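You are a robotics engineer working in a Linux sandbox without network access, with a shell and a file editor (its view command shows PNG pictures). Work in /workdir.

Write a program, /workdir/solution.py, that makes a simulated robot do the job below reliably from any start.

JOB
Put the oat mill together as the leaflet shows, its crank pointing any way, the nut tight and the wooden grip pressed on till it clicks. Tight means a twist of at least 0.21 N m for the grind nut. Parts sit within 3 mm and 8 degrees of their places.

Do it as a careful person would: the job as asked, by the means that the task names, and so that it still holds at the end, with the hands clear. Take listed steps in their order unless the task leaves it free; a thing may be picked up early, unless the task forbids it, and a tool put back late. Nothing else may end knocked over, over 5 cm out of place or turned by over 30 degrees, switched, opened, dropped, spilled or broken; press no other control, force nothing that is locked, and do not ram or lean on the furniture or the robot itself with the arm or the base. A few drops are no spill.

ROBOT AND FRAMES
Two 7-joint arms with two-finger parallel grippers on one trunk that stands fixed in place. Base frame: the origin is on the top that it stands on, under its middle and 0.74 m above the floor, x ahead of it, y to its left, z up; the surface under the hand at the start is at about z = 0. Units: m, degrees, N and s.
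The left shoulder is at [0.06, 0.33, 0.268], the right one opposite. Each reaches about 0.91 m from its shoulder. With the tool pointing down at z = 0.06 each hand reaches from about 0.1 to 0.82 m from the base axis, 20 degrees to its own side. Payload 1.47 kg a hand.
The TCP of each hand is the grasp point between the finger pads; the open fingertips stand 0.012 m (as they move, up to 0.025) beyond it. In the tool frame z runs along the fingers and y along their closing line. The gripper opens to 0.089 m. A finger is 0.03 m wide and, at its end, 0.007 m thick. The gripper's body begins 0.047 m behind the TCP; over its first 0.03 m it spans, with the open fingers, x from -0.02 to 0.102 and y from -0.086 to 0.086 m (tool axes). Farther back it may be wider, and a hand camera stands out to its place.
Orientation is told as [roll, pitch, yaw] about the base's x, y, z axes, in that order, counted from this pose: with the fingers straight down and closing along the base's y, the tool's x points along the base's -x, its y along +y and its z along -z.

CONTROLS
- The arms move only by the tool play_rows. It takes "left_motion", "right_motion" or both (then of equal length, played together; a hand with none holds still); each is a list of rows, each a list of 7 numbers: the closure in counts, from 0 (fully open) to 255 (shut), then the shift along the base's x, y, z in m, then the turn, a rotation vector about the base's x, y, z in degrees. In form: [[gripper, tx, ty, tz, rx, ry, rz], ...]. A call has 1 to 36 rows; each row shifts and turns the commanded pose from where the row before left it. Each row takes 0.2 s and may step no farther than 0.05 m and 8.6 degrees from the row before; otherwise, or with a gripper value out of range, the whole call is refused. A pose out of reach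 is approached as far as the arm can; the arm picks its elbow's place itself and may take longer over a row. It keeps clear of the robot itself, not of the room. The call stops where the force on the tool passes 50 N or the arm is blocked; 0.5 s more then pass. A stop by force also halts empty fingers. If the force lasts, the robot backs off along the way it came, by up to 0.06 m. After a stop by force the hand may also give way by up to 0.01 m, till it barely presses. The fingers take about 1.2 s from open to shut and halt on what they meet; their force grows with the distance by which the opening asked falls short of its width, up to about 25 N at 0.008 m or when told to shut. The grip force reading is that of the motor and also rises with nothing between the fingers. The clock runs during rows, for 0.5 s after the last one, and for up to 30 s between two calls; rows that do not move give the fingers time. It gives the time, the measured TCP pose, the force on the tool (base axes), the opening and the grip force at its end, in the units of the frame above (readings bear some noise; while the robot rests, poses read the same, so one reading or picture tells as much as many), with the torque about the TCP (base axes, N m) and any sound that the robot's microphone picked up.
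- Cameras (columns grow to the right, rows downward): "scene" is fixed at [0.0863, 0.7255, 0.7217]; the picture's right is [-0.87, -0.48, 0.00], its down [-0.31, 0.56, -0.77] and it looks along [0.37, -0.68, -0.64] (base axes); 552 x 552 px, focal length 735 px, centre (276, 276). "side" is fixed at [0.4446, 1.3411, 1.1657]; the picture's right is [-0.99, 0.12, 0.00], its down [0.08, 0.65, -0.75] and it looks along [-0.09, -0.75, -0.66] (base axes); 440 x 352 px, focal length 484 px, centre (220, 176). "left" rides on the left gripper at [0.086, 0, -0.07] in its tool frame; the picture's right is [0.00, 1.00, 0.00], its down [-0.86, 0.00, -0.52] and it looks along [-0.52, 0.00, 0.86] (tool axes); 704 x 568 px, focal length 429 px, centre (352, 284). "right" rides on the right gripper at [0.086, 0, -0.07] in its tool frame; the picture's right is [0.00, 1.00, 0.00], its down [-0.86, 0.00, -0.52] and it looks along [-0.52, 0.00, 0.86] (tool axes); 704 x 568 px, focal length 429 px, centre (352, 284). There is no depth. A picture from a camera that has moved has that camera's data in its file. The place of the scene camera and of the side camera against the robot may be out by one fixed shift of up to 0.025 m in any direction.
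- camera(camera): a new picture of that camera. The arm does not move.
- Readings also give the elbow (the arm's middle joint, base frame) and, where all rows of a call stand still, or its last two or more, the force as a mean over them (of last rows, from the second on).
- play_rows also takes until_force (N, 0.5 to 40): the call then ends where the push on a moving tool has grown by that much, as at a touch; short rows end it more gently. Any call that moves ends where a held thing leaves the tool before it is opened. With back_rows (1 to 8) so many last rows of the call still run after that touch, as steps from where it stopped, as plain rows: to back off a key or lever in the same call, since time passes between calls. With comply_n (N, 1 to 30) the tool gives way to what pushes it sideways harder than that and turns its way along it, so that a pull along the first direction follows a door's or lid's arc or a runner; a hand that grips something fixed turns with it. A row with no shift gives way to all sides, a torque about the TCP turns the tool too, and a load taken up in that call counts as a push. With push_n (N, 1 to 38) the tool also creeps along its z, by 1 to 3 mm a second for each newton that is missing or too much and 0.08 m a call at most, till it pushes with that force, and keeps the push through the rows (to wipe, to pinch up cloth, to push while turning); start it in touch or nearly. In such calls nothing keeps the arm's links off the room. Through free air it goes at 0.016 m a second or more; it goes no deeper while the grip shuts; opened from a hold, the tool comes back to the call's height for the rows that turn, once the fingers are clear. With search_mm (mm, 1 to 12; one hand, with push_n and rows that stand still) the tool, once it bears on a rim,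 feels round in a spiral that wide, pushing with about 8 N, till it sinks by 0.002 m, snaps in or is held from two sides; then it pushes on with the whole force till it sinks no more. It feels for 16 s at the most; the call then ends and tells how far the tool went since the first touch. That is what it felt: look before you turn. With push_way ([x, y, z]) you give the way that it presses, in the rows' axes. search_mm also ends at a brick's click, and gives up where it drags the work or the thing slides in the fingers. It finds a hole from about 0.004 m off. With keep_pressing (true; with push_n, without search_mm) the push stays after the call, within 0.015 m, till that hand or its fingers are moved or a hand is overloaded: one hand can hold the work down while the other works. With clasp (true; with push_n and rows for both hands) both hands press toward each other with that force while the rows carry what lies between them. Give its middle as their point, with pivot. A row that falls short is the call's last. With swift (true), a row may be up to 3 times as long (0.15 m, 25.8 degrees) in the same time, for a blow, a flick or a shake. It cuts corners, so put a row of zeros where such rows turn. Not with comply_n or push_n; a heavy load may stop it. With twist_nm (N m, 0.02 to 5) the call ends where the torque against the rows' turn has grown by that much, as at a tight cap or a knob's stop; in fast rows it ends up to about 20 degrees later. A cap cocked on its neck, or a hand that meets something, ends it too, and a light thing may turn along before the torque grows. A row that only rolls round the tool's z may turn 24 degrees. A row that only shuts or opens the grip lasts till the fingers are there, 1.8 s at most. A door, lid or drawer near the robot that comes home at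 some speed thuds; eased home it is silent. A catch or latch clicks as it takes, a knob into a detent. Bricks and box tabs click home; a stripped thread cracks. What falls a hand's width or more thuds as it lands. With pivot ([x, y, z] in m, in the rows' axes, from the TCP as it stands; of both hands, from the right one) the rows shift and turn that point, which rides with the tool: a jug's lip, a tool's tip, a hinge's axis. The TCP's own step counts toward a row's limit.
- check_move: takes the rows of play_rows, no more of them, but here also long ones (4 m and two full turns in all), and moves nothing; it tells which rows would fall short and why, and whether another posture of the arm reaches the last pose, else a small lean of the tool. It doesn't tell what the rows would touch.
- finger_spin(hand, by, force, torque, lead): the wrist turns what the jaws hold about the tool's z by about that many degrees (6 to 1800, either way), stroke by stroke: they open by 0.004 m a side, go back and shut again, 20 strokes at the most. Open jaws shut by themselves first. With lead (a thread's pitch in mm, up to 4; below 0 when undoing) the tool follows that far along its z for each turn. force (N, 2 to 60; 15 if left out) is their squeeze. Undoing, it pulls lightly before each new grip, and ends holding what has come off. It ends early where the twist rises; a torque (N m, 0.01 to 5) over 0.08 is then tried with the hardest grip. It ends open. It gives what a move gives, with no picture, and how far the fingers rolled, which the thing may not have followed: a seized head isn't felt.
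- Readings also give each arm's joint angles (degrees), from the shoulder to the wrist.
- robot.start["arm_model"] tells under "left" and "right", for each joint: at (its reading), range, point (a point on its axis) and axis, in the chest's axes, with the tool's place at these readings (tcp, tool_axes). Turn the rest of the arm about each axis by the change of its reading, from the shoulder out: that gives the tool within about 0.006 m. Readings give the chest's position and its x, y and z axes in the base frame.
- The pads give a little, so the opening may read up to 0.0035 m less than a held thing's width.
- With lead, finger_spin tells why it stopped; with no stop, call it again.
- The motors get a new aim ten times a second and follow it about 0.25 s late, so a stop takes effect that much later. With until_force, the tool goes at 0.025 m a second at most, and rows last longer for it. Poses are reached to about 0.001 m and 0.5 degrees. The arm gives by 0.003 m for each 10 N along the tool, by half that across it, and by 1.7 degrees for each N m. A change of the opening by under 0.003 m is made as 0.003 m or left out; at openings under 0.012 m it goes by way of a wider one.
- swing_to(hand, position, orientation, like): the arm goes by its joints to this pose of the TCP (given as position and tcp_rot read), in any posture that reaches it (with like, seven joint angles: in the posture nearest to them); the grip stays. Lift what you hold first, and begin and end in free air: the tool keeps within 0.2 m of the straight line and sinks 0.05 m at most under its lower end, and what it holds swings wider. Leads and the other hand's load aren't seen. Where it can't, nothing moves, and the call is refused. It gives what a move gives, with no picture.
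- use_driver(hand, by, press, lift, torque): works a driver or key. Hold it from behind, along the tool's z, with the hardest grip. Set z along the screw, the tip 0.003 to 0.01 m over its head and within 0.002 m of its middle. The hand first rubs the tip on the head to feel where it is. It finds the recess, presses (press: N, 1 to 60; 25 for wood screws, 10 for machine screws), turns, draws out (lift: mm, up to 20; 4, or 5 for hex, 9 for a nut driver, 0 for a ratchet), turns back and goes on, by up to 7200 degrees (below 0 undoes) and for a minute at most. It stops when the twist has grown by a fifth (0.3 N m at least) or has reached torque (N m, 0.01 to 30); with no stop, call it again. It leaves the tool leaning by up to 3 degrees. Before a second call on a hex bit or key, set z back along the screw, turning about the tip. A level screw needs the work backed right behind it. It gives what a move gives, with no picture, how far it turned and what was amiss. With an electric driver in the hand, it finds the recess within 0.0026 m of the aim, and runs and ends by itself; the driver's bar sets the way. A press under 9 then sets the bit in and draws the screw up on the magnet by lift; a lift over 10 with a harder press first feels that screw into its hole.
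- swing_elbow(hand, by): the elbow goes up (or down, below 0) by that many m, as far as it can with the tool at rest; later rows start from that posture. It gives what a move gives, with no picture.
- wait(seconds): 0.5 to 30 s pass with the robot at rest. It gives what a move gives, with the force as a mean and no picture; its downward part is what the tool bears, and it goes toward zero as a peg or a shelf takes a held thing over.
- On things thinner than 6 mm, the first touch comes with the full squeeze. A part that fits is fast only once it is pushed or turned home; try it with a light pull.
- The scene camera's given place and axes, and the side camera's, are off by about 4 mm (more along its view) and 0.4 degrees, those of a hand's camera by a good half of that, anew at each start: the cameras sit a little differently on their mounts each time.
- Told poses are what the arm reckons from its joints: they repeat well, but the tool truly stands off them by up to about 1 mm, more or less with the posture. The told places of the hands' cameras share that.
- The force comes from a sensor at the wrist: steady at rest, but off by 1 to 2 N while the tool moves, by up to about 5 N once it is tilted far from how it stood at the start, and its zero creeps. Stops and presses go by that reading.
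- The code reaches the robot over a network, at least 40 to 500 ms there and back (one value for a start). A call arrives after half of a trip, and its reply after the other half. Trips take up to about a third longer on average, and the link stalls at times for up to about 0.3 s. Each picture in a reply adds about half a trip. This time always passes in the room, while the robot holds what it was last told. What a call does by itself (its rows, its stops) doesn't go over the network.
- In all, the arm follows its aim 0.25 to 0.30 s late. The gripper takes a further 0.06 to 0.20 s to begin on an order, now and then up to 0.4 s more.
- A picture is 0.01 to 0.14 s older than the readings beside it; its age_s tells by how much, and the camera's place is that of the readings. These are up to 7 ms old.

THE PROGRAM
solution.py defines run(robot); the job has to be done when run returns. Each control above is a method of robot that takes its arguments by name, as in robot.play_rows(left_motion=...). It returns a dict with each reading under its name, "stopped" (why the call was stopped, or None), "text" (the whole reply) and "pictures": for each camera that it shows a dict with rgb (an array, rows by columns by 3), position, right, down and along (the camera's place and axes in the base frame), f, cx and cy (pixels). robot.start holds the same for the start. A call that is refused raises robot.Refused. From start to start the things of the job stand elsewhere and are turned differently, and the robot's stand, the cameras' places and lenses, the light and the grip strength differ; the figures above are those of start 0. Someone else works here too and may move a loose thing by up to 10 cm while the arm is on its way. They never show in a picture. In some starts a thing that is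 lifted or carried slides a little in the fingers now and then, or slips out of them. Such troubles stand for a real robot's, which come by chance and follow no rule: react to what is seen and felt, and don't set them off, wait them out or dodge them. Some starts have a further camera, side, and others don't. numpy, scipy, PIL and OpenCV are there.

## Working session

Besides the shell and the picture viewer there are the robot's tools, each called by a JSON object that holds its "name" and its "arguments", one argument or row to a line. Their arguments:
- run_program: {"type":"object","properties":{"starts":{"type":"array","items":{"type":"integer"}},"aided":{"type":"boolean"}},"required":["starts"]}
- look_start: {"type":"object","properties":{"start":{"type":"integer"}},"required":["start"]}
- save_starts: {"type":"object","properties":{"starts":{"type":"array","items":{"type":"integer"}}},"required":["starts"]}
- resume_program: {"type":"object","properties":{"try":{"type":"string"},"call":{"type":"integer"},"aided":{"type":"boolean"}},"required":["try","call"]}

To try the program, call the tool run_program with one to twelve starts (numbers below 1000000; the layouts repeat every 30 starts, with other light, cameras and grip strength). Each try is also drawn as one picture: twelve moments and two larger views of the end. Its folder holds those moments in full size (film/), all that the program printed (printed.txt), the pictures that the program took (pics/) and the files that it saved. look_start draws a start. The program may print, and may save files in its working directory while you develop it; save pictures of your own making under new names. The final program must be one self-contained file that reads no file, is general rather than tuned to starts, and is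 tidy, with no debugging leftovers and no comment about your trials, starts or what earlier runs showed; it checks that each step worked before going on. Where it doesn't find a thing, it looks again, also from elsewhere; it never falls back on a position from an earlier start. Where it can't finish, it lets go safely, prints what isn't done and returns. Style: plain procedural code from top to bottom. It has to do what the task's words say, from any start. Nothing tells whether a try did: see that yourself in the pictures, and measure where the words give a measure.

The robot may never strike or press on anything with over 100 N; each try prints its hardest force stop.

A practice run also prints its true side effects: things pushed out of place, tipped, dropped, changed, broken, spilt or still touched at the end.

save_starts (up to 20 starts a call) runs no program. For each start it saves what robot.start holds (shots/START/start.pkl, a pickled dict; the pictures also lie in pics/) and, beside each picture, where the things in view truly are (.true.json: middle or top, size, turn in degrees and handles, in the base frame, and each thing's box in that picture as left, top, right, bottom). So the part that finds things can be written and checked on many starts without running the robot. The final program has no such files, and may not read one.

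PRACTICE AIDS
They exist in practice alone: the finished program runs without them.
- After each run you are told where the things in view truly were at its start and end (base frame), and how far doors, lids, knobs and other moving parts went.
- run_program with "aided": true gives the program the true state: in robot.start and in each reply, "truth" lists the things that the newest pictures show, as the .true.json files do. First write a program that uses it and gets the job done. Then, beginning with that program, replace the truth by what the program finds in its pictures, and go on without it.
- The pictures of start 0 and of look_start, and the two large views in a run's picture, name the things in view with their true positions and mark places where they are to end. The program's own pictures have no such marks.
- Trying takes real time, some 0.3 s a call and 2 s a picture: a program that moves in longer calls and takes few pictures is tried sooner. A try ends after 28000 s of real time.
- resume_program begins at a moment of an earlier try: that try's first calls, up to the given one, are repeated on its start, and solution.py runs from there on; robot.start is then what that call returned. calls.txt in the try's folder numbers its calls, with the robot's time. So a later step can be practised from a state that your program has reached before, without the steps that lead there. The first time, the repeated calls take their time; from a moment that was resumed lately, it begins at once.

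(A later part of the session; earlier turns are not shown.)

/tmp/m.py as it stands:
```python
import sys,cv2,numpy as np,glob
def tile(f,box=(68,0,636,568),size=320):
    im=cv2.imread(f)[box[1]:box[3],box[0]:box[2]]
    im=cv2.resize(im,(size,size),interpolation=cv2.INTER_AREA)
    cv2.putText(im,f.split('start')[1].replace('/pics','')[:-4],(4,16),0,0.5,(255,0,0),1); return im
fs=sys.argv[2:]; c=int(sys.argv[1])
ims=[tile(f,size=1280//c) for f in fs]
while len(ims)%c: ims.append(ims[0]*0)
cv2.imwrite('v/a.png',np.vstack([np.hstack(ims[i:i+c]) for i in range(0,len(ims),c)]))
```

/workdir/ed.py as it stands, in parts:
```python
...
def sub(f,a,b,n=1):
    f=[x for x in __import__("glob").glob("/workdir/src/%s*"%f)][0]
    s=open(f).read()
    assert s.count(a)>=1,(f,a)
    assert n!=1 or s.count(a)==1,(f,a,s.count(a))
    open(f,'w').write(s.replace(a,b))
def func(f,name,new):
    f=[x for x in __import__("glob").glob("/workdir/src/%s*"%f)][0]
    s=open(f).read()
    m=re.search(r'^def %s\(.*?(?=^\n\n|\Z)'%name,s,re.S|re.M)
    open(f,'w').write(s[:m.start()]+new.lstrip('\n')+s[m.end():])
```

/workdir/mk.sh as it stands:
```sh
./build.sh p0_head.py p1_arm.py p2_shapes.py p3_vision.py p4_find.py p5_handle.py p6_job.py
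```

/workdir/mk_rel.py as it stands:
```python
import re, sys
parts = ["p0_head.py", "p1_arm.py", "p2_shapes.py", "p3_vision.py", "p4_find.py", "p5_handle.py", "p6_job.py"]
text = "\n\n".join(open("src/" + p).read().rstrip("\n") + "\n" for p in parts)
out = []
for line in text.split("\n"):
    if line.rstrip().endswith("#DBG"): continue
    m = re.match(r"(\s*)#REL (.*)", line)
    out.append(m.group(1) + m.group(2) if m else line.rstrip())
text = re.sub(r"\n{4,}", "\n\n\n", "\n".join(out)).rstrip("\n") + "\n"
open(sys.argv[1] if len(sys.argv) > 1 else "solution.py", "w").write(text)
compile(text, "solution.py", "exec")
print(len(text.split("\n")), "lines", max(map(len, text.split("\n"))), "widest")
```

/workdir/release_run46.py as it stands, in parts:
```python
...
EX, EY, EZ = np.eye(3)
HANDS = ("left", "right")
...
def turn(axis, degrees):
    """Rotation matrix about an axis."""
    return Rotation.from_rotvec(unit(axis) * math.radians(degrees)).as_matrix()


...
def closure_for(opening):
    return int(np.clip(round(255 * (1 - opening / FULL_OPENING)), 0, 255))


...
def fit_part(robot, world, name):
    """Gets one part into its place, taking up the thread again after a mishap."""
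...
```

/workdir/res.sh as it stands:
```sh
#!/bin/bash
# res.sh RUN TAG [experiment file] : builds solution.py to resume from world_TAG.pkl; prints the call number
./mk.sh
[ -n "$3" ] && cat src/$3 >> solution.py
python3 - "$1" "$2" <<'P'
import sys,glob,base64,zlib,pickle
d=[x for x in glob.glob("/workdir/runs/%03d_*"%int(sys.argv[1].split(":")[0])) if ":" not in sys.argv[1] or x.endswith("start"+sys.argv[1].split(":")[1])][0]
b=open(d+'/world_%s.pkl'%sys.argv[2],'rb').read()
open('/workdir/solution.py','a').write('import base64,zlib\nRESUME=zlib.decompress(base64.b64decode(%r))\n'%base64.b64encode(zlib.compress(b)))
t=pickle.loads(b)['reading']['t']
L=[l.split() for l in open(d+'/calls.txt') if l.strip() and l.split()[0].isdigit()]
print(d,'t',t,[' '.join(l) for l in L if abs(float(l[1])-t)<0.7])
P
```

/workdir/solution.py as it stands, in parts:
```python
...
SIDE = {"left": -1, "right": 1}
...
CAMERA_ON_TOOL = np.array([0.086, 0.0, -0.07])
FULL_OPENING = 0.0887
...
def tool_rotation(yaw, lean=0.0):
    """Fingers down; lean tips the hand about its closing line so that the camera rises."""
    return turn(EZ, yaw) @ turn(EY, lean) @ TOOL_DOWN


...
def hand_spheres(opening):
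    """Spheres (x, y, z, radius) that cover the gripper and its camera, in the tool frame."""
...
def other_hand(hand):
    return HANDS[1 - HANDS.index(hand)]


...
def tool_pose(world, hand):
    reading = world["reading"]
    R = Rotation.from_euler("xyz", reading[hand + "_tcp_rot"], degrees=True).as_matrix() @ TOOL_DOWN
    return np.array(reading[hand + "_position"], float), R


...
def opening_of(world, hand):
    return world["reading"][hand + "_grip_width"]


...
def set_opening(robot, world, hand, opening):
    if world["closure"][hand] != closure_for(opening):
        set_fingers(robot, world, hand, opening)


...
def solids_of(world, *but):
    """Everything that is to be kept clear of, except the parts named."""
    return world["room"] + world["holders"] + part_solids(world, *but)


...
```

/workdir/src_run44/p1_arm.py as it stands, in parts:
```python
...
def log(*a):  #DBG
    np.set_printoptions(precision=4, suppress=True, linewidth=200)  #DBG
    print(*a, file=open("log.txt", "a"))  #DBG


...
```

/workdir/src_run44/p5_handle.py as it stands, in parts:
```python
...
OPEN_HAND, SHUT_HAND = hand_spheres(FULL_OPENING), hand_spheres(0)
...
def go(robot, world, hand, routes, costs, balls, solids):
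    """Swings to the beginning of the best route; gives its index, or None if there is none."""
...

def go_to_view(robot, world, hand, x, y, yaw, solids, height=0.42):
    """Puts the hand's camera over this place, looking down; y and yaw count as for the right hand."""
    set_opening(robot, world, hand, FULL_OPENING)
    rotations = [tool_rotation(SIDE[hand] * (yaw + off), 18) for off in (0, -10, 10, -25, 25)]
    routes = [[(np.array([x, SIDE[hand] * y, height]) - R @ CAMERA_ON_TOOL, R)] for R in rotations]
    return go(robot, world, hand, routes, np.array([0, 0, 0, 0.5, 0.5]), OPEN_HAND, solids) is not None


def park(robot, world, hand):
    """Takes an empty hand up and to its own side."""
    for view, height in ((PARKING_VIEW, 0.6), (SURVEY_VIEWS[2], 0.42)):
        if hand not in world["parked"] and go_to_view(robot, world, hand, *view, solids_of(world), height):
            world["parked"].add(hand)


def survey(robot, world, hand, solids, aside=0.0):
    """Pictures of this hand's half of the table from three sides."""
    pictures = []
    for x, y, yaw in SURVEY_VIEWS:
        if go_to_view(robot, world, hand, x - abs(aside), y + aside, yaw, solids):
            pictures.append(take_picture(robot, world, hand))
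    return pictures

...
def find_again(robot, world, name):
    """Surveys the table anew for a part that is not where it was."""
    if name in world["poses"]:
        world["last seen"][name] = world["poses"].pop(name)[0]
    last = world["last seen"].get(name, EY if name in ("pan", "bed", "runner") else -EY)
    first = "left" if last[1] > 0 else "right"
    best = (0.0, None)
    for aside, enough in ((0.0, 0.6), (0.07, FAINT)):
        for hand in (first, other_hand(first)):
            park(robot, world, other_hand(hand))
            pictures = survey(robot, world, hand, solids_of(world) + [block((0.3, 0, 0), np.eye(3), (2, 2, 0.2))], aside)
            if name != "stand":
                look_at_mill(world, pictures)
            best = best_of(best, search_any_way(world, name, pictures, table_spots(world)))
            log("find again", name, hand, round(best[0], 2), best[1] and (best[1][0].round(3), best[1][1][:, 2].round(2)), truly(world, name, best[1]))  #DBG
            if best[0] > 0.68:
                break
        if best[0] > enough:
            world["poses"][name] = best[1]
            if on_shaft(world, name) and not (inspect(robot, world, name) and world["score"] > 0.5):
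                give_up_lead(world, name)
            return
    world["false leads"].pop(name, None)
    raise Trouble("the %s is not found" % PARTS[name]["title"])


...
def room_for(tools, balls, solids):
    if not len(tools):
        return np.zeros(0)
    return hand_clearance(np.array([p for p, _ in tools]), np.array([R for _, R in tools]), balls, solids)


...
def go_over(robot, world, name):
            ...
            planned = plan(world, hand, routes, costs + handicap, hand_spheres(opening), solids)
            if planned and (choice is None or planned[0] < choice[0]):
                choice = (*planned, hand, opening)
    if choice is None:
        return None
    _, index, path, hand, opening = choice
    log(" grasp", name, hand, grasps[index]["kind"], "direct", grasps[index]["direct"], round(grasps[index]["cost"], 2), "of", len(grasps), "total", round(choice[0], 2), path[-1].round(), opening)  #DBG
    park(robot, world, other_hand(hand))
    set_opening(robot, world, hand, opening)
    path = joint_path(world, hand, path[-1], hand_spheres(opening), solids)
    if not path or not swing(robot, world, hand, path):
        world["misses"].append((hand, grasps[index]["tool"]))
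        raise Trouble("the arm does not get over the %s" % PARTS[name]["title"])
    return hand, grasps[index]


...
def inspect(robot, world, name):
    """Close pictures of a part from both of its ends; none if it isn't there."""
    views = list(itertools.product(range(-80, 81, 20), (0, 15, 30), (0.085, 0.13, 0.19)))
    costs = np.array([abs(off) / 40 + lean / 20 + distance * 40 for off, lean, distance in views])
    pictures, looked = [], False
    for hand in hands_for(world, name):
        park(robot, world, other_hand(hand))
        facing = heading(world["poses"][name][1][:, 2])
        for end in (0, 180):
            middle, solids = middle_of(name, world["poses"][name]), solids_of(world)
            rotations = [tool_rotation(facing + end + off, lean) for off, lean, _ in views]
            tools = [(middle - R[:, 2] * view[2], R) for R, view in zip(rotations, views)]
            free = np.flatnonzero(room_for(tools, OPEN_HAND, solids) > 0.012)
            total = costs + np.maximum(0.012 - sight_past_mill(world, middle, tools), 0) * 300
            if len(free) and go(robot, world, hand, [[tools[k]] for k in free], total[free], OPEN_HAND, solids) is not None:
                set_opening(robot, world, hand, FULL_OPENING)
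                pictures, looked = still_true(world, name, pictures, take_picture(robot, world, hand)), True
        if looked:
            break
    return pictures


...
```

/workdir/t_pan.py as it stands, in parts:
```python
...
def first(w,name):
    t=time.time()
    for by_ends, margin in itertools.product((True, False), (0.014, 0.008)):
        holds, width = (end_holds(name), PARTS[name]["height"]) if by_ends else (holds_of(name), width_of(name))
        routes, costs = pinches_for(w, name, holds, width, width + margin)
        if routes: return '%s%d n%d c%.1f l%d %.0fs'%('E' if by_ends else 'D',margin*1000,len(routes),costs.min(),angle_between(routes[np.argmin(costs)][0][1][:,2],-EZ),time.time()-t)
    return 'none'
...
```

```bash
cd /workdir && python3 - <<'E'
from ed import *
func('p5','go_to_view','''
def fingers_are_free(world, hand, opening):
    """Whether the fingers have the room to go to this opening where the hand now is."""
    room = [room_for([tool_pose(world, hand)], hand_spheres(width), solids_of(world))[0]
            for width in np.linspace(opening_of(world, hand), opening, 5)]
    if min(room) <= min(room[0], 0.007) - 0.002: log("NO ROOM TO OPEN", hand, opening, np.round(room, 4))  #DBG
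    return min(room) > min(room[0], 0.007) - 0.002


def go_to_look(robot, world, hand, tools, costs, solids):
    """Swings an empty hand to the best of these poses and opens it where it has room; tells whether it arrived."""
    if fingers_are_free(world, hand, FULL_OPENING):
        set_opening(robot, world, hand, FULL_OPENING)
    if go(robot, world, hand, [[tool] for tool in tools], costs, hand_spheres(opening_of(world, hand)), solids) is None:
        return False
    set_opening(robot, world, hand, FULL_OPENING)
    return True


def go_to_view(robot, world, hand, x, y, yaw, solids, height=0.42):
    """Puts the hand's camera over this place, looking down; y and yaw count as for the right hand."""
    rotations = [tool_rotation(SIDE[hand] * (yaw + off), 18) for off in (0, -10, 10, -25, 25)]
    tools = [(np.array([x, SIDE[hand] * y, height]) - R @ CAMERA_ON_TOOL, R) for R in rotations]
    return go_to_look(robot, world, hand, tools, np.array([0, 0, 0, 0.5, 0.5]), solids)
''')
sub('p5','''            world["parked"].add(hand)

''','''            world["parked"].add(hand)


def shape_hand(robot, world, hand, opening):
    """Sets an empty hand's opening; where the fingers lack the room for that, the hand is parked first."""
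    if not fingers_are_free(world, hand, opening):
        park(robot, world, hand)
    set_opening(robot, world, hand, opening)

''')
sub('p5','''    park(robot, world, other_hand(hand))
    set_opening(robot, world, hand, opening)
    path =''','''    if room_for(routes[index][:2], hand_spheres(opening), solids).min() < 0.003:
        log("NARROW APPROACH", name, room_for(routes[index][:2], hand_spheres(opening), solids).round(4))  #DBG
        opening = grasps[index]["gape"]
    park(robot, world, other_hand(hand))
    shape_hand(robot, world, hand, opening)
    path =''')
sub('p5','''        set_opening(robot, world, hand, opening)
        index = go(''','''        shape_hand(robot, world, hand, opening)
        index = go(''')
sub('p5','''            if len(free) and go(robot, world, hand, [[tools[k]] for k in free], total[free], OPEN_HAND, solids) is not None:
                set_opening(robot, world, hand, FULL_OPENING)
''','''            if len(free) and go_to_look(robot, world, hand, [tools[k] for k in free], total[free], solids):
''')
E
diff src/p5_handle.py src_run44/p5_handle.py | head -80; grep -n -A4 "^def gape_for\|^def width_of" src/*.py; ./mk.sh && python3 -c "import ast;ast.parse(open('solution.py').read())"
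```

```text
20,37d19
< def fingers_are_free(world, hand, opening):
<     """Whether the fingers have the room to go to this opening where the hand now is."""
<     room = [room_for([tool_pose(world, hand)], hand_spheres(width), solids_of(world))[0]
<             for width in np.linspace(opening_of(world, hand), opening, 5)]
<     if min(room) <= min(room[0], 0.007) - 0.002: log("NO ROOM TO OPEN", hand, opening, np.round(room, 4))  #DBG
<     return min(room) > min(room[0], 0.007) - 0.002
< 
< 
< def go_to_look(robot, world, hand, tools, costs, solids):
<     """Swings an empty hand to the best of these poses and opens it where it has room; tells whether it arrived."""
<     if fingers_are_free(world, hand, FULL_OPENING):
<         set_opening(robot, world, hand, FULL_OPENING)
<     if go(robot, world, hand, [[tool] for tool in tools], costs, hand_spheres(opening_of(world, hand)), solids) is None:
<         return False
<     set_opening(robot, world, hand, FULL_OPENING)
<     return True
< 
< 
39a22
>     set_opening(robot, world, hand, FULL_OPENING)
41,42c24,25
<     tools = [(np.array([x, SIDE[hand] * y, height]) - R @ CAMERA_ON_TOOL, R) for R in rotations]
<     return go_to_look(robot, world, hand, tools, np.array([0, 0, 0, 0.5, 0.5]), solids)
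---
>     routes = [[(np.array([x, SIDE[hand] * y, height]) - R @ CAMERA_ON_TOOL, R)] for R in rotations]
>     return go(robot, world, hand, routes, np.array([0, 0, 0, 0.5, 0.5]), OPEN_HAND, solids) is not None
52,58d34
< def shape_hand(robot, world, hand, opening):
<     """Sets an empty hand's opening; where the fingers lack the room for that, the hand is parked first."""
<     if not fingers_are_free(world, hand, opening):
<         park(robot, world, hand)
<     set_opening(robot, world, hand, opening)
< 
< 
358,360d333
<     if room_for(routes[index][:2], hand_spheres(opening), solids).min() < 0.003:
<         log("NARROW APPROACH", name, room_for(routes[index][:2], hand_spheres(opening), solids).round(4))  #DBG
<         opening = grasps[index]["gape"]
362c335
<     shape_hand(robot, world, hand, opening)
---
>     set_opening(robot, world, hand, opening)
421c394,395
<             if len(free) and go_to_look(robot, world, hand, [tools[k] for k in free], total[free], solids):
---
>             if len(free) and go(robot, world, hand, [[tools[k]] for k in free], total[free], OPEN_HAND, solids) is not None:
>                 set_opening(robot, world, hand, FULL_OPENING)
514c488
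<         shape_hand(robot, world, hand, opening)
---
>         set_opening(robot, world, hand, opening)
src/p5_handle.py:210:def width_of(name):
src/p5_handle.py-211-    return 2 * PARTS[name]["held"][0]
src/p5_handle.py-212-
src/p5_handle.py-213-
src/p5_handle.py:214:def gape_for(name):
src/p5_handle.py-215-    return width_of(name) + 0.018
src/p5_handle.py-216-
src/p5_handle.py-217-
src/p5_handle.py-218-def holds_of(name):
```

```bash
cd /workdir && for d in runs/*; do s=${d##*start}; if [ $((s%30)) = 18 ]; then echo $d $(ls $d | grep world_ | tr '\n' ' '); fi; done; grep -n -B2 -A14 "RESUME" src/p6*.py | head -70; ls src
```

```text
runs/031_start18 world_bed.pkl world_collar.pkl world_crank.pkl world_grip.pkl world_hopper.pkl world_mishap1.pkl world_mishap2.pkl world_mishap3.pkl world_mishap4.pkl world_mishap5.pkl world_nut.pkl world_nut_on.pkl world_pan.pkl world_runner.pkl world_sleeve.pkl
runs/039_start228
runs/042_start18 world_bed.pkl world_collar.pkl world_crank.pkl world_grip.pkl world_hopper.pkl world_mishap1.pkl world_mishap2.pkl world_mishap3.pkl world_mishap4.pkl world_nut.pkl world_nut_on.pkl world_pan.pkl world_runner.pkl world_sleeve.pkl
runs/046_start258
runs/047_start258
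runs/048_start258
runs/049_start258
runs/050_start258
303-
304-def run(robot):
305:    world = new_world(robot) if not RESUME else dict({"misses": [], "tried from": []}, **pickle.loads(RESUME), resumed=True)  #DBG
306:    if RESUME: world.setdefault("off table", [block((0.3, np.mean([b[0][1] for b in world["boards"]]) + 1.02, 0), np.eye(3), (3, 1, 1)), block((-0.55, 0, 0), np.eye(3), (1, 3, 1))])  #DBG
307:    if RESUME: world["clutter"] = clutter_of(world["leaflet"])  #DBG
308:    if RESUME: world["room"] = fixed_solids() + [s for s in world["room"] if not (s["round"] or s["centre"][2] < -0.4 or s["centre"][0] < -0.1)]  #DBG
309-    if "experiment" in globals(): return experiment(robot, world)  #DBG
310-    #REL world = new_world(robot)
311-    try:
312:        if not RESUME: look_round(robot, world)  #DBG
313-        #REL look_round(robot, world)
314-        for name in ORDER:
315-            if name in world["mill"]: continue  #DBG
316-            log("=====", name, "t", world["reading"]["t"])  #DBG
317-            dump(world, name)  #DBG
318-            fit_part(robot, world, name)
319-            if name == LAST: return  #DBG
320-        print("The oat mill is put together.")
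321-    except (Trouble, robot.Refused) as trouble:
322-        free_hands(robot, world)
323-        print("Stopped, as %s. Not done: %s." % (
324-            trouble, ", ".join(PARTS[name]["title"] for name in ORDER if name not in world["mill"])))
325-    if world["held"]:
326-        hand = world["held"]["hand"]
--
331-
332-
333:RESUME = None  #DBG
334-FAKE = set()  #DBG
335-LAST = None  #DBG
336-DROPS = None  #DBG
337-def drop_hook(robot, world, moment):  #DBG
338-    if not DROPS or not world["held"]: return  #DBG
339-    if "drops" not in world:  #DBG
340-        rng = np.random.default_rng(int(abs(np.sum(world["poses"]["stand"][0])) * 1e7) + DROPS[0])  #DBG
341-        world["drops"] = {n: int(rng.choice(DROPS[3])) for n in rng.choice(DROPS[2], DROPS[1], replace=False)}; log("DROPS", world["drops"])  #DBG
342-    name, hand = world["held"]["name"], world["held"]["hand"]  #DBG
343-    if world["drops"].get(name) == moment:  #DBG
344-        del world["drops"][name]; log("DROP", name, moment, held_pose(world)[0]); print("test drop", name, moment)  #DBG
345-        set_fingers(robot, world, hand, width_of(name) + 0.012); set_fingers(robot, world, hand, 0)  #DBG
p0_head.py
p1_arm.py
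p2_shapes.bak
p2_shapes.py
p3_vision.py
p4_find.py
p5_handle.py
p6_job.py
x_check.py
x_close.py
x_elbow.py
x_fine.py
x_nut.py
x_survey.py
x_swing.py
```

```bash
cd /workdir && cat > src/x_open.py <<'E'


def experiment(robot, world):
    print("stand", world["poses"]["stand"][0])
    world.update(reading=robot.start, held=None, parked={"left"}, barred={h: [] for h in HANDS}, misses=[], heard="")
    world["mount"] = {h: (np.zeros(3), np.eye(3)) for h in HANDS}
    world["aim"] = {h: tool_pose(world, h) for h in HANDS}
    world["closure"] = {h: closure_for(opening_of(world, h)) for h in HANDS}
    world["poses"]["crank"] = world["poses"]["crank"][0], turn(EZ, -121)
    world["poses"]["grip"] = np.array([0.31, -0.098, 0.0]), np.eye(3)
    fit_part(robot, world, "grip")
    print("done")
    park(robot, world, "right")
E
./res.sh 42:18 grip x_open.py
```

```text
/workdir/runs/042_start18 t 1057.6 ['399 1057.6 s play_rows', '400 1058.0 s camera']
```

{"name": "resume_program", "arguments": {
  "try": "046_start258",
  "call": 361
}}

```text
start 258: the program ran to its end; ended at 1058 s after 46 calls; force stops 0; side effects: none; picture: runs/051_start258/film.png
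truly, at the start (base frame, m): mill stand middle [0.422, 0.018, 0.085], turned -60.0 degrees; flour pan middle [0.466, 0.388, 0.023], turned -62.0 degrees; grey bed stone middle [0.284, 0.254, 0.019], turned -86.0 degrees; square drive sleeve middle [0.464, -0.363, 0.044], turned -95.0 degrees; beige runner stone middle [0.289, 0.334, 0.021], turned -23.0 degrees; copper hopper middle [0.401, -0.183, 0.026], turned -177.0 degrees; black crank middle [0.473, -0.243, 0.033], turned -95.0 degrees; white collar middle [0.295, -0.247, 0.015], turned 144.0 degrees; grind nut middle [0.258, -0.188, 0.008], turned 46.0 degrees; wooden grip middle [0.401, -0.392, 0.023], turned 80.0 degrees; parts board middle [0.396, 0.295, 0.005], turned -86.0 degrees; parts board middle [0.394, -0.288, 0.013], turned -95.0 degrees; oat mill leaflet middle [0.643, 0.0, 0.133], turned -90.0 degrees; teal washcloth middle [0.355, -0.48, 0.023], its own corners [[0.35, -0.489, 0.003], [0.463, -0.502, 0.005], [0.404, -0.533, 0.036], [0.226, -0.507, 0.003]], 26% lying open
truly, at the end (base frame, m): mill stand middle [0.422, 0.019, 0.085], turned -60.0 degrees; flour pan middle [0.423, 0.019, 0.031], turned -120.0 degrees; grey bed stone middle [0.421, 0.018, 0.065], turned -59.0 degrees; square drive sleeve middle [0.422, 0.019, 0.108], turned -30.0 degrees; beige runner stone middle [0.422, 0.018, 0.085], turned -29.0 degrees; copper hopper middle [0.423, 0.019, 0.112], turned 151.0 degrees; black crank middle [0.408, -0.006, 0.14], turned -121.0 degrees; white collar middle [0.422, 0.018, 0.148], turned 142.0 degrees; grind nut middle [0.422, 0.019, 0.16], turned -59.0 degrees; wooden grip middle [0.389, -0.038, 0.151], turned 112.0 degrees
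stand [4.21304546e-01 2.01483477e-02 6.44330231e-05]
done
```

```bash
cd /workdir && grep -E "NO ROOM|NARROW|MISHAP|HARD" runs/051_*/log.txt; python3 mk_rel.py solution.py && cp solution.py release_run52.py && cp -r src src_run52 && grep -c -E "DBG|RESUME|experiment|drop_hook|pickle|log\(" solution.py
```

```text
NO ROOM TO OPEN right 0.0887 [ 0.0055  0.0006 -0.0036 -0.0087 -0.0145]
NO ROOM TO OPEN right 0.0887 [ 0.0055  0.0006 -0.0036 -0.0087 -0.0145]
2360 lines 130 widest
1
```

{"name": "run_program", "arguments": {
  "starts": [266,267,268,269,270,271,272,273]
}}

```text
start 266: the program ran to its end; ended at 1130 s after 412 calls; force stops 0; side effects: none; picture: runs/052_start266/film.png
truly, at the start (base frame, m): mill stand middle [0.324, -0.076, 0.085], turned 104.0 degrees; flour pan middle [0.379, 0.227, 0.023], turned -73.0 degrees; grey bed stone middle [0.254, 0.187, 0.019], turned 10.0 degrees; square drive sleeve middle [0.427, -0.382, 0.044], turned -85.0 degrees; beige runner stone middle [0.244, 0.26, 0.021], turned 14.0 degrees; copper hopper middle [0.288, -0.429, 0.026], turned 45.0 degrees; black crank middle [0.417, -0.261, 0.033], turned -85.0 degrees; white collar middle [0.219, -0.282, 0.012], turned -84.0 degrees; grind nut middle [0.253, -0.33, 0.018], turned -143.0 degrees; wooden grip middle [0.469, -0.402, 0.023], turned -72.0 degrees; oat mill leaflet middle [0.594, -0.057, 0.133], turned -90.0 degrees; parts board middle [0.347, -0.318, 0.013], turned -85.0 degrees; parts board middle [0.332, 0.255, 0.005], turned -81.0 degrees; teal washcloth middle [0.305, -0.53, 0.023], its own corners [[0.3, -0.539, 0.003], [0.413, -0.552, 0.005], [0.354, -0.583, 0.036], [0.176, -0.557, 0.003]], 26% lying open
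truly, at the end (base frame, m): mill stand middle [0.324, -0.076, 0.085], turned 104.0 degrees; flour pan middle [0.325, -0.077, 0.031], turned -133.0 degrees; grey bed stone middle [0.325, -0.076, 0.065], turned -81.0 degrees; square drive sleeve middle [0.325, -0.077, 0.108], turned -35.0 degrees; beige runner stone middle [0.325, -0.077, 0.085], turned 58.0 degrees; copper hopper middle [0.325, -0.077, 0.112], turned 55.0 degrees; black crank middle [0.348, -0.094, 0.14], turned -37.0 degrees; white collar middle [0.325, -0.077, 0.148], turned -77.0 degrees; grind nut middle [0.324, -0.076, 0.16], turned -48.0 degrees; wooden grip middle [0.378, -0.116, 0.151], turned 20.0 degrees
The oat mill is put together.

start 267: the program ran to its end; ended at 923 s after 389 calls; force stops 0; side effects: none; picture: runs/052_start267/film.png
truly, at the start (base frame, m): mill stand middle [0.247, -0.026, 0.085], turned -47.0 degrees; flour pan middle [0.453, 0.296, 0.023], turned -8.0 degrees; grey bed stone middle [0.237, 0.19, 0.019], turned -176.0 degrees; square drive sleeve middle [0.418, -0.395, 0.044], turned -90.0 degrees; beige runner stone middle [0.199, 0.287, 0.011], turned -155.0 degrees; copper hopper middle [0.343, -0.215, 0.026], turned -77.0 degrees; black crank middle [0.418, -0.274, 0.033], turned -90.0 degrees; white collar middle [0.218, -0.37, 0.011], turned 30.0 degrees; grind nut middle [0.23, -0.257, 0.018], turned 145.0 degrees; wooden grip middle [0.272, -0.414, 0.023], turned -42.0 degrees; parts board middle [0.346, 0.237, 0.005], turned -93.0 degrees; oat mill leaflet middle [0.595, -0.054, 0.133], turned -90.0 degrees; parts board middle [0.343, -0.325, 0.013], turned -90.0 degrees
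truly, at the end (base frame, m): mill stand middle [0.247, -0.026, 0.085], turned -47.0 degrees; flour pan middle [0.248, -0.026, 0.031], turned -38.0 degrees; grey bed stone middle [0.247, -0.027, 0.065], turned -160.0 degrees; square drive sleeve middle [0.246, -0.026, 0.107], turned -12.0 degrees; beige runner stone middle [0.247, -0.027, 0.085], turned 77.0 degrees; copper hopper middle [0.246, -0.027, 0.112], turned -12.0 degrees; black crank middle [0.274, -0.033, 0.14], turned -12.0 degrees; white collar middle [0.247, -0.026, 0.148], turned 52.0 degrees; grind nut middle [0.247, -0.026, 0.16], turned -138.0 degrees; wooden grip middle [0.31, -0.041, 0.151], turned 139.0 degrees
The oat mill is put together.

start 268: the program ran to its end; ended at 1060 s after 426 calls; force stops 0; side effects: none; picture: runs/052_start268/film.png
truly, at the start (base frame, m): mill stand middle [0.313, -0.064, 0.085], turned 3.0 degrees; flour pan middle [0.445, 0.286, 0.023], turned 157.0 degrees; grey bed stone middle [0.189, 0.208, 0.009], turned -123.0 degrees; square drive sleeve middle [0.418, -0.395, 0.044], turned -90.0 degrees; beige runner stone middle [0.272, 0.253, 0.021], turned -91.0 degrees; copper hopper middle [0.34, -0.294, 0.026], turned 73.0 degrees; black crank middle [0.418, -0.274, 0.033], turned -90.0 degrees; white collar middle [0.214, -0.294, 0.01], turned -158.0 degrees; grind nut middle [0.262, -0.344, 0.018], turned -135.0 degrees; wooden grip middle [0.276, -0.406, 0.023], turned 22.0 degrees; parts board middle [0.343, -0.325, 0.013], turned -90.0 degrees; parts board middle [0.347, 0.221, 0.005], turned -91.0 degrees; oat mill leaflet middle [0.588, -0.025, 0.133], turned -89.0 degrees; teal washcloth middle [0.305, -0.53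, 0.023], its own corners [[0.3, -0.539, 0.003], [0.413, -0.552, 0.005], [0.354, -0.583, 0.036], [0.176, -0.557, 0.003]], 26% lying open
truly, at the end (base frame, m): mill stand middle [0.314, -0.064, 0.085], turned 2.0 degrees; flour pan middle [0.315, -0.064, 0.031], turned 96.0 degrees; grey bed stone middle [0.313, -0.064, 0.065], turned -64.0 degrees; beige runner stone middle [0.314, -0.064, 0.085], turned -120.0 degrees; copper hopper middle [0.315, -0.064, 0.112], turned 149.0 degrees; black crank middle [0.34, -0.078, 0.14], turned -30.0 degrees; white collar middle [0.314, -0.064, 0.148], turned 141.0 degrees; grind nut middle [0.314, -0.064, 0.16], turned -46.0 degrees; wooden grip middle [0.372, -0.096, 0.151], turned -174.0 degrees
The oat mill is put together.

start 269: the program ran to its end; ended at 891 s after 390 calls; force stops 0; side effects: none; picture: runs/052_start269/film.png
truly, at the start (base frame, m): mill stand middle [0.361, -0.097, 0.085], turned 109.0 degrees; flour pan middle [0.471, 0.221, 0.023], turned 69.0 degrees; grey bed stone middle [0.237, 0.172, 0.009], turned 12.0 degrees; square drive sleeve middle [0.468, -0.445, 0.044], turned -90.0 degrees; beige runner stone middle [0.322, 0.21, 0.021], turned -100.0 degrees; copper hopper middle [0.404, -0.454, 0.026], turned 3.0 degrees; black crank middle [0.468, -0.324, 0.033], turned -90.0 degrees; white collar middle [0.194, -0.331, 0.005], turned 133.0 degrees; grind nut middle [0.265, -0.316, 0.013], turned -142.0 degrees; wooden grip middle [0.299, -0.427, 0.023], turned -35.0 degrees; parts board middle [0.39, 0.168, 0.005], turned -100.0 degrees; oat mill leaflet middle [0.653, -0.095, 0.133], turned -90.0 degrees; parts board middle [0.393, -0.375, 0.013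], turned -90.0 degrees; teal washcloth middle [0.355, -0.58, 0.023], its own corners [[0.35, -0.589, 0.003], [0.463, -0.602, 0.005], [0.404, -0.633, 0.036], [0.226, -0.607, 0.003]], 26% lying open
truly, at the end (base frame, m): mill stand middle [0.361, -0.097, 0.085], turned 109.0 degrees; flour pan middle [0.36, -0.096, 0.031], turned 2.0 degrees; grey bed stone middle [0.36, -0.097, 0.065], turned 72.0 degrees; square drive sleeve middle [0.361, -0.097, 0.107], turned -24.0 degrees; beige runner stone middle [0.361, -0.097, 0.085], turned -116.0 degrees; copper hopper middle [0.361, -0.097, 0.112], turned 67.0 degrees; black crank middle [0.388, -0.108, 0.14], turned -24.0 degrees; white collar middle [0.36, -0.097, 0.148], turned 88.0 degrees; grind nut middle [0.361, -0.097, 0.16], turned 89.0 degrees; wooden grip middle [0.422, -0.123, 0.151], turned -114.0 degrees
The oat mill is put together.

start 270: the program ran to its end; ended at 967 s after 393 calls; force stops 0; side effects: none; picture: runs/052_start270/film.png
truly, at the start (base frame, m): mill stand middle [0.413, -0.018, 0.085], turned -164.0 degrees; flour pan middle [0.452, 0.319, 0.023], turned -166.0 degrees; grey bed stone middle [0.312, 0.207, 0.019], turned -100.0 degrees; square drive sleeve middle [0.468, -0.345, 0.044], turned -90.0 degrees; beige runner stone middle [0.244, 0.258, 0.016], turned -24.0 degrees; copper hopper middle [0.404, -0.252, 0.026], turned 166.0 degrees; black crank middle [0.468, -0.224, 0.033], turned -90.0 degrees; white collar middle [0.31, -0.204, 0.015], turned 120.0 degrees; grind nut middle [0.264, -0.322, 0.011], turned 150.0 degrees; wooden grip middle [0.494, -0.117, 0.013], turned 76.0 degrees; parts board middle [0.393, 0.263, 0.005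], turned -100.0 degrees; oat mill leaflet middle [0.643, 0.0, 0.133], turned -90.0 degrees; parts board middle [0.393, -0.275, 0.013], turned -90.0 degrees; teal washcloth middle [0.355, -0.48, 0.023], its own corners [[0.35, -0.489, 0.003], [0.463, -0.502, 0.005], [0.404, -0.533, 0.036], [0.226, -0.507, 0.003]], 26% lying open
truly, at the end (base frame, m): mill stand middle [0.413, -0.018, 0.085], turned -164.0 degrees; flour pan middle [0.413, -0.018, 0.031], turned 149.0 degrees; grey bed stone middle [0.413, -0.018, 0.065], turned -145.0 degrees; square drive sleeve middle [0.414, -0.018, 0.108], turned -45.0 degrees; beige runner stone middle [0.413, -0.019, 0.085], turned 45.0 degrees; copper hopper middle [0.414, -0.018, 0.112], turned -135.0 degrees; black crank middle [0.434, -0.039, 0.14], turned -45.0 degrees; white collar middle [0.414, -0.018, 0.148], turned 149.0 degrees; grind nut middle [0.413, -0.018, 0.16], turned -5.0 degrees; wooden grip middle [0.461, -0.065, 0.151], turned -111.0 degrees
The oat mill is put together.

start 271: the program ran to its end; ended at 1076 s after 458 calls; force stops 0; side effects: none; picture: runs/052_start271/film.png
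truly, at the start (base frame, m): mill stand middle [0.216, -0.03, 0.085], turned 72.0 degrees; flour pan middle [0.339, 0.374, 0.023], turned 111.0 degrees; grey bed stone middle [0.18, 0.204, 0.019], turned -13.0 degrees; square drive sleeve middle [0.368, -0.345, 0.044], turned -90.0 degrees; beige runner stone middle [0.198, 0.3, 0.021], turned -80.0 degrees; copper hopper middle [0.288, -0.215, 0.026], turned -90.0 degrees; black crank middle [0.368, -0.224, 0.033], turned -90.0 degrees; white collar middle [0.101, -0.243, 0.005], turned 102.0 degrees; grind nut middle [0.19, -0.276, 0.018], turned 57.0 degrees; wooden grip middle [0.34, -0.424, 0.017], turned -107.0 degrees; oat mill leaflet middle [0.55, -0.03, 0.133], turned -90.0 degrees; parts board middle [0.293, -0.275, 0.013], turned -90.0 degrees; parts board middle [0.277, 0.283, 0.005], turned -80.0 degrees; teal washcloth middle [0.255, -0.48, 0.023], its own corners [[0.25, -0.489, 0.003], [0.363, -0.502, 0.005], [0.303, -0.533, 0.036], [0.126, -0.507, 0.003]], 26% lying open
truly, at the end (base frame, m): mill stand middle [0.216, -0.031, 0.085], turned 72.0 degrees; flour pan middle [0.216, -0.031, 0.031], turned -115.0 degrees; grey bed stone middle [0.216, -0.03, 0.065], turned 31.0 degrees; square drive sleeve middle [0.216, -0.03, 0.107], turned -19.0 degrees; beige runner stone middle [0.216, -0.03, 0.085], turned -108.0 degrees; copper hopper middle [0.215, -0.03, 0.112], turned -109.0 degrees; black crank middle [0.243, -0.039, 0.14], turned -19.0 degrees; white collar middle [0.216, -0.03, 0.148], turned 53.0 degrees; grind nut middle [0.216, -0.031, 0.16], turned 119.0 degrees; wooden grip middle [0.278, -0.051, 0.151], turned -63.0 degrees
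Mishap: the fingers can't get round the white collar
Mishap: the fingers can't get round the white collar
The oat mill is put together.

start 272: the program ran to its end; ended at 935 s after 363 calls; force stops 0; side effects: none; picture: runs/052_start272/film.png
truly, at the start (base frame, m): mill stand middle [0.352, -0.061, 0.085], turned -49.0 degrees; flour pan middle [0.483, 0.261, 0.023], turned -117.0 degrees; grey bed stone middle [0.234, 0.123, 0.009], turned 103.0 degrees; square drive sleeve middle [0.457, -0.453, 0.044], turned -93.0 degrees; beige runner stone middle [0.28, 0.233, 0.02], turned -17.0 degrees; copper hopper middle [0.392, -0.337, 0.026], turned -111.0 degrees; black crank middle [0.463, -0.332, 0.033], turned -93.0 degrees; white collar middle [0.311, -0.376, 0.015], turned -93.0 degrees; grind nut middle [0.272, -0.34, 0.018], turned 82.0 degrees; wooden grip middle [0.305, -0.43, 0.023], turned 26.0 degrees; parts board middle [0.386, -0.38, 0.013], turned -93.0 degrees; parts board middle [0.406, 0.191, 0.005], turned -89.0 degrees; oat mill leaflet middle [0.643, -0.1, 0.133], turned -90.0 degrees; teal washcloth middle [0.355, -0.58, 0.023], its own corners [[0.35, -0.589, 0.003], [0.463, -0.602, 0.005], [0.404, -0.633, 0.036], [0.226, -0.607, 0.003]], 26% lying open
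truly, at the end (base frame, m): mill stand middle [0.352, -0.061, 0.085], turned -49.0 degrees; flour pan middle [0.352, -0.061, 0.031], turned -177.0 degrees; grey bed stone middle [0.352, -0.061, 0.065], turned 73.0 degrees; square drive sleeve middle [0.352, -0.061, 0.107], turned -31.0 degrees; beige runner stone middle [0.352, -0.061, 0.085], turned 60.0 degrees; copper hopper middle [0.352, -0.061, 0.112], turned -32.0 degrees; black crank middle [0.377, -0.076, 0.14], turned -31.0 degrees; white collar middle [0.352, -0.061, 0.148], turned -65.0 degrees; grind nut middle [0.352, -0.061, 0.16], turned 18.0 degrees; wooden grip middle [0.409, -0.095, 0.151], turned -64.0 degrees
The oat mill is put together.

start 273: the program ran to its end; ended at 1152 s after 401 calls; force stops 0; side effects: none; picture: runs/052_start273/film.png
truly, at the start (base frame, m): mill stand middle [0.281, -0.06, 0.085], turned 17.0 degrees; flour pan middle [0.451, 0.335, 0.022], turned -103.0 degrees; grey bed stone middle [0.213, 0.131, 0.016], turned -128.0 degrees; square drive sleeve middle [0.418, -0.395, 0.044], turned -90.0 degrees; beige runner stone middle [0.246, 0.233, 0.021], turned -68.0 degrees; copper hopper middle [0.248, -0.43, 0.026], turned 173.0 degrees; black crank middle [0.418, -0.274, 0.033], turned -90.0 degrees; white collar middle [0.183, -0.327, 0.005], turned -125.0 degrees; grind nut middle [0.211, -0.243, 0.009], turned -106.0 degrees; wooden grip middle [0.347, -0.349, 0.023], turned 110.0 degrees; parts board middle [0.343, -0.325, 0.013], turned -90.0 degrees; parts board middle [0.348, 0.218, 0.005], turned -93.0 degrees; oat mill leaflet middle [0.601, -0.036, 0.133], turned -90.0 degrees; teal washcloth middle [0.305, -0.53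, 0.023], its own corners [[0.3, -0.539, 0.003], [0.413, -0.552, 0.005], [0.354, -0.583, 0.036], [0.176, -0.557, 0.003]], 26% lying open
truly, at the end (base frame, m): mill stand middle [0.281, -0.06, 0.085], turned 17.0 degrees; flour pan middle [0.281, -0.059, 0.031], turned 167.0 degrees; grey bed stone middle [0.281, -0.06, 0.065], turned -80.0 degrees; square drive sleeve middle [0.281, -0.06, 0.108], turned -31.0 degrees; beige runner stone middle [0.282, -0.06, 0.085], turned -30.0 degrees; copper hopper middle [0.282, -0.059, 0.112], turned 149.0 degrees; black crank middle [0.306, -0.074, 0.14], turned -31.0 degrees; white collar middle [0.281, -0.06, 0.148], turned -96.0 degrees; grind nut middle [0.281, -0.06, 0.16], turned 156.0 degrees; wooden grip middle [0.338, -0.093, 0.151], turned 128.0 degrees
Mishap: the grind nut is not in the fingers
The oat mill is put together.
```

```bash
cd /workdir && cmp solution.py release_run52.py && cmp solution.py runs/052_start266/solution.py && echo same; grep -n -E "DBG|RESUME|experiment|drop_hook|pickle|log\(" solution.py; ls runs | tail -3; ls /tmp/m.py; sed -i 's/box=(68,0,636,568)/box=(152,40,552,440)/' /tmp/m.py; ls runs/052_start268/pics/*_right.png | wc -l; python3 /tmp/m.py 5 $(ls runs/052_start268/pics/*_right.png | sed -n '7,25p') $(ls runs/052_start268/pics/*_right.png | tail -1)
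```

```text
same
672:    log_rgb = np.log(rgb + 25)
052_start271
052_start272
052_start273
/tmp/m.py
62
```

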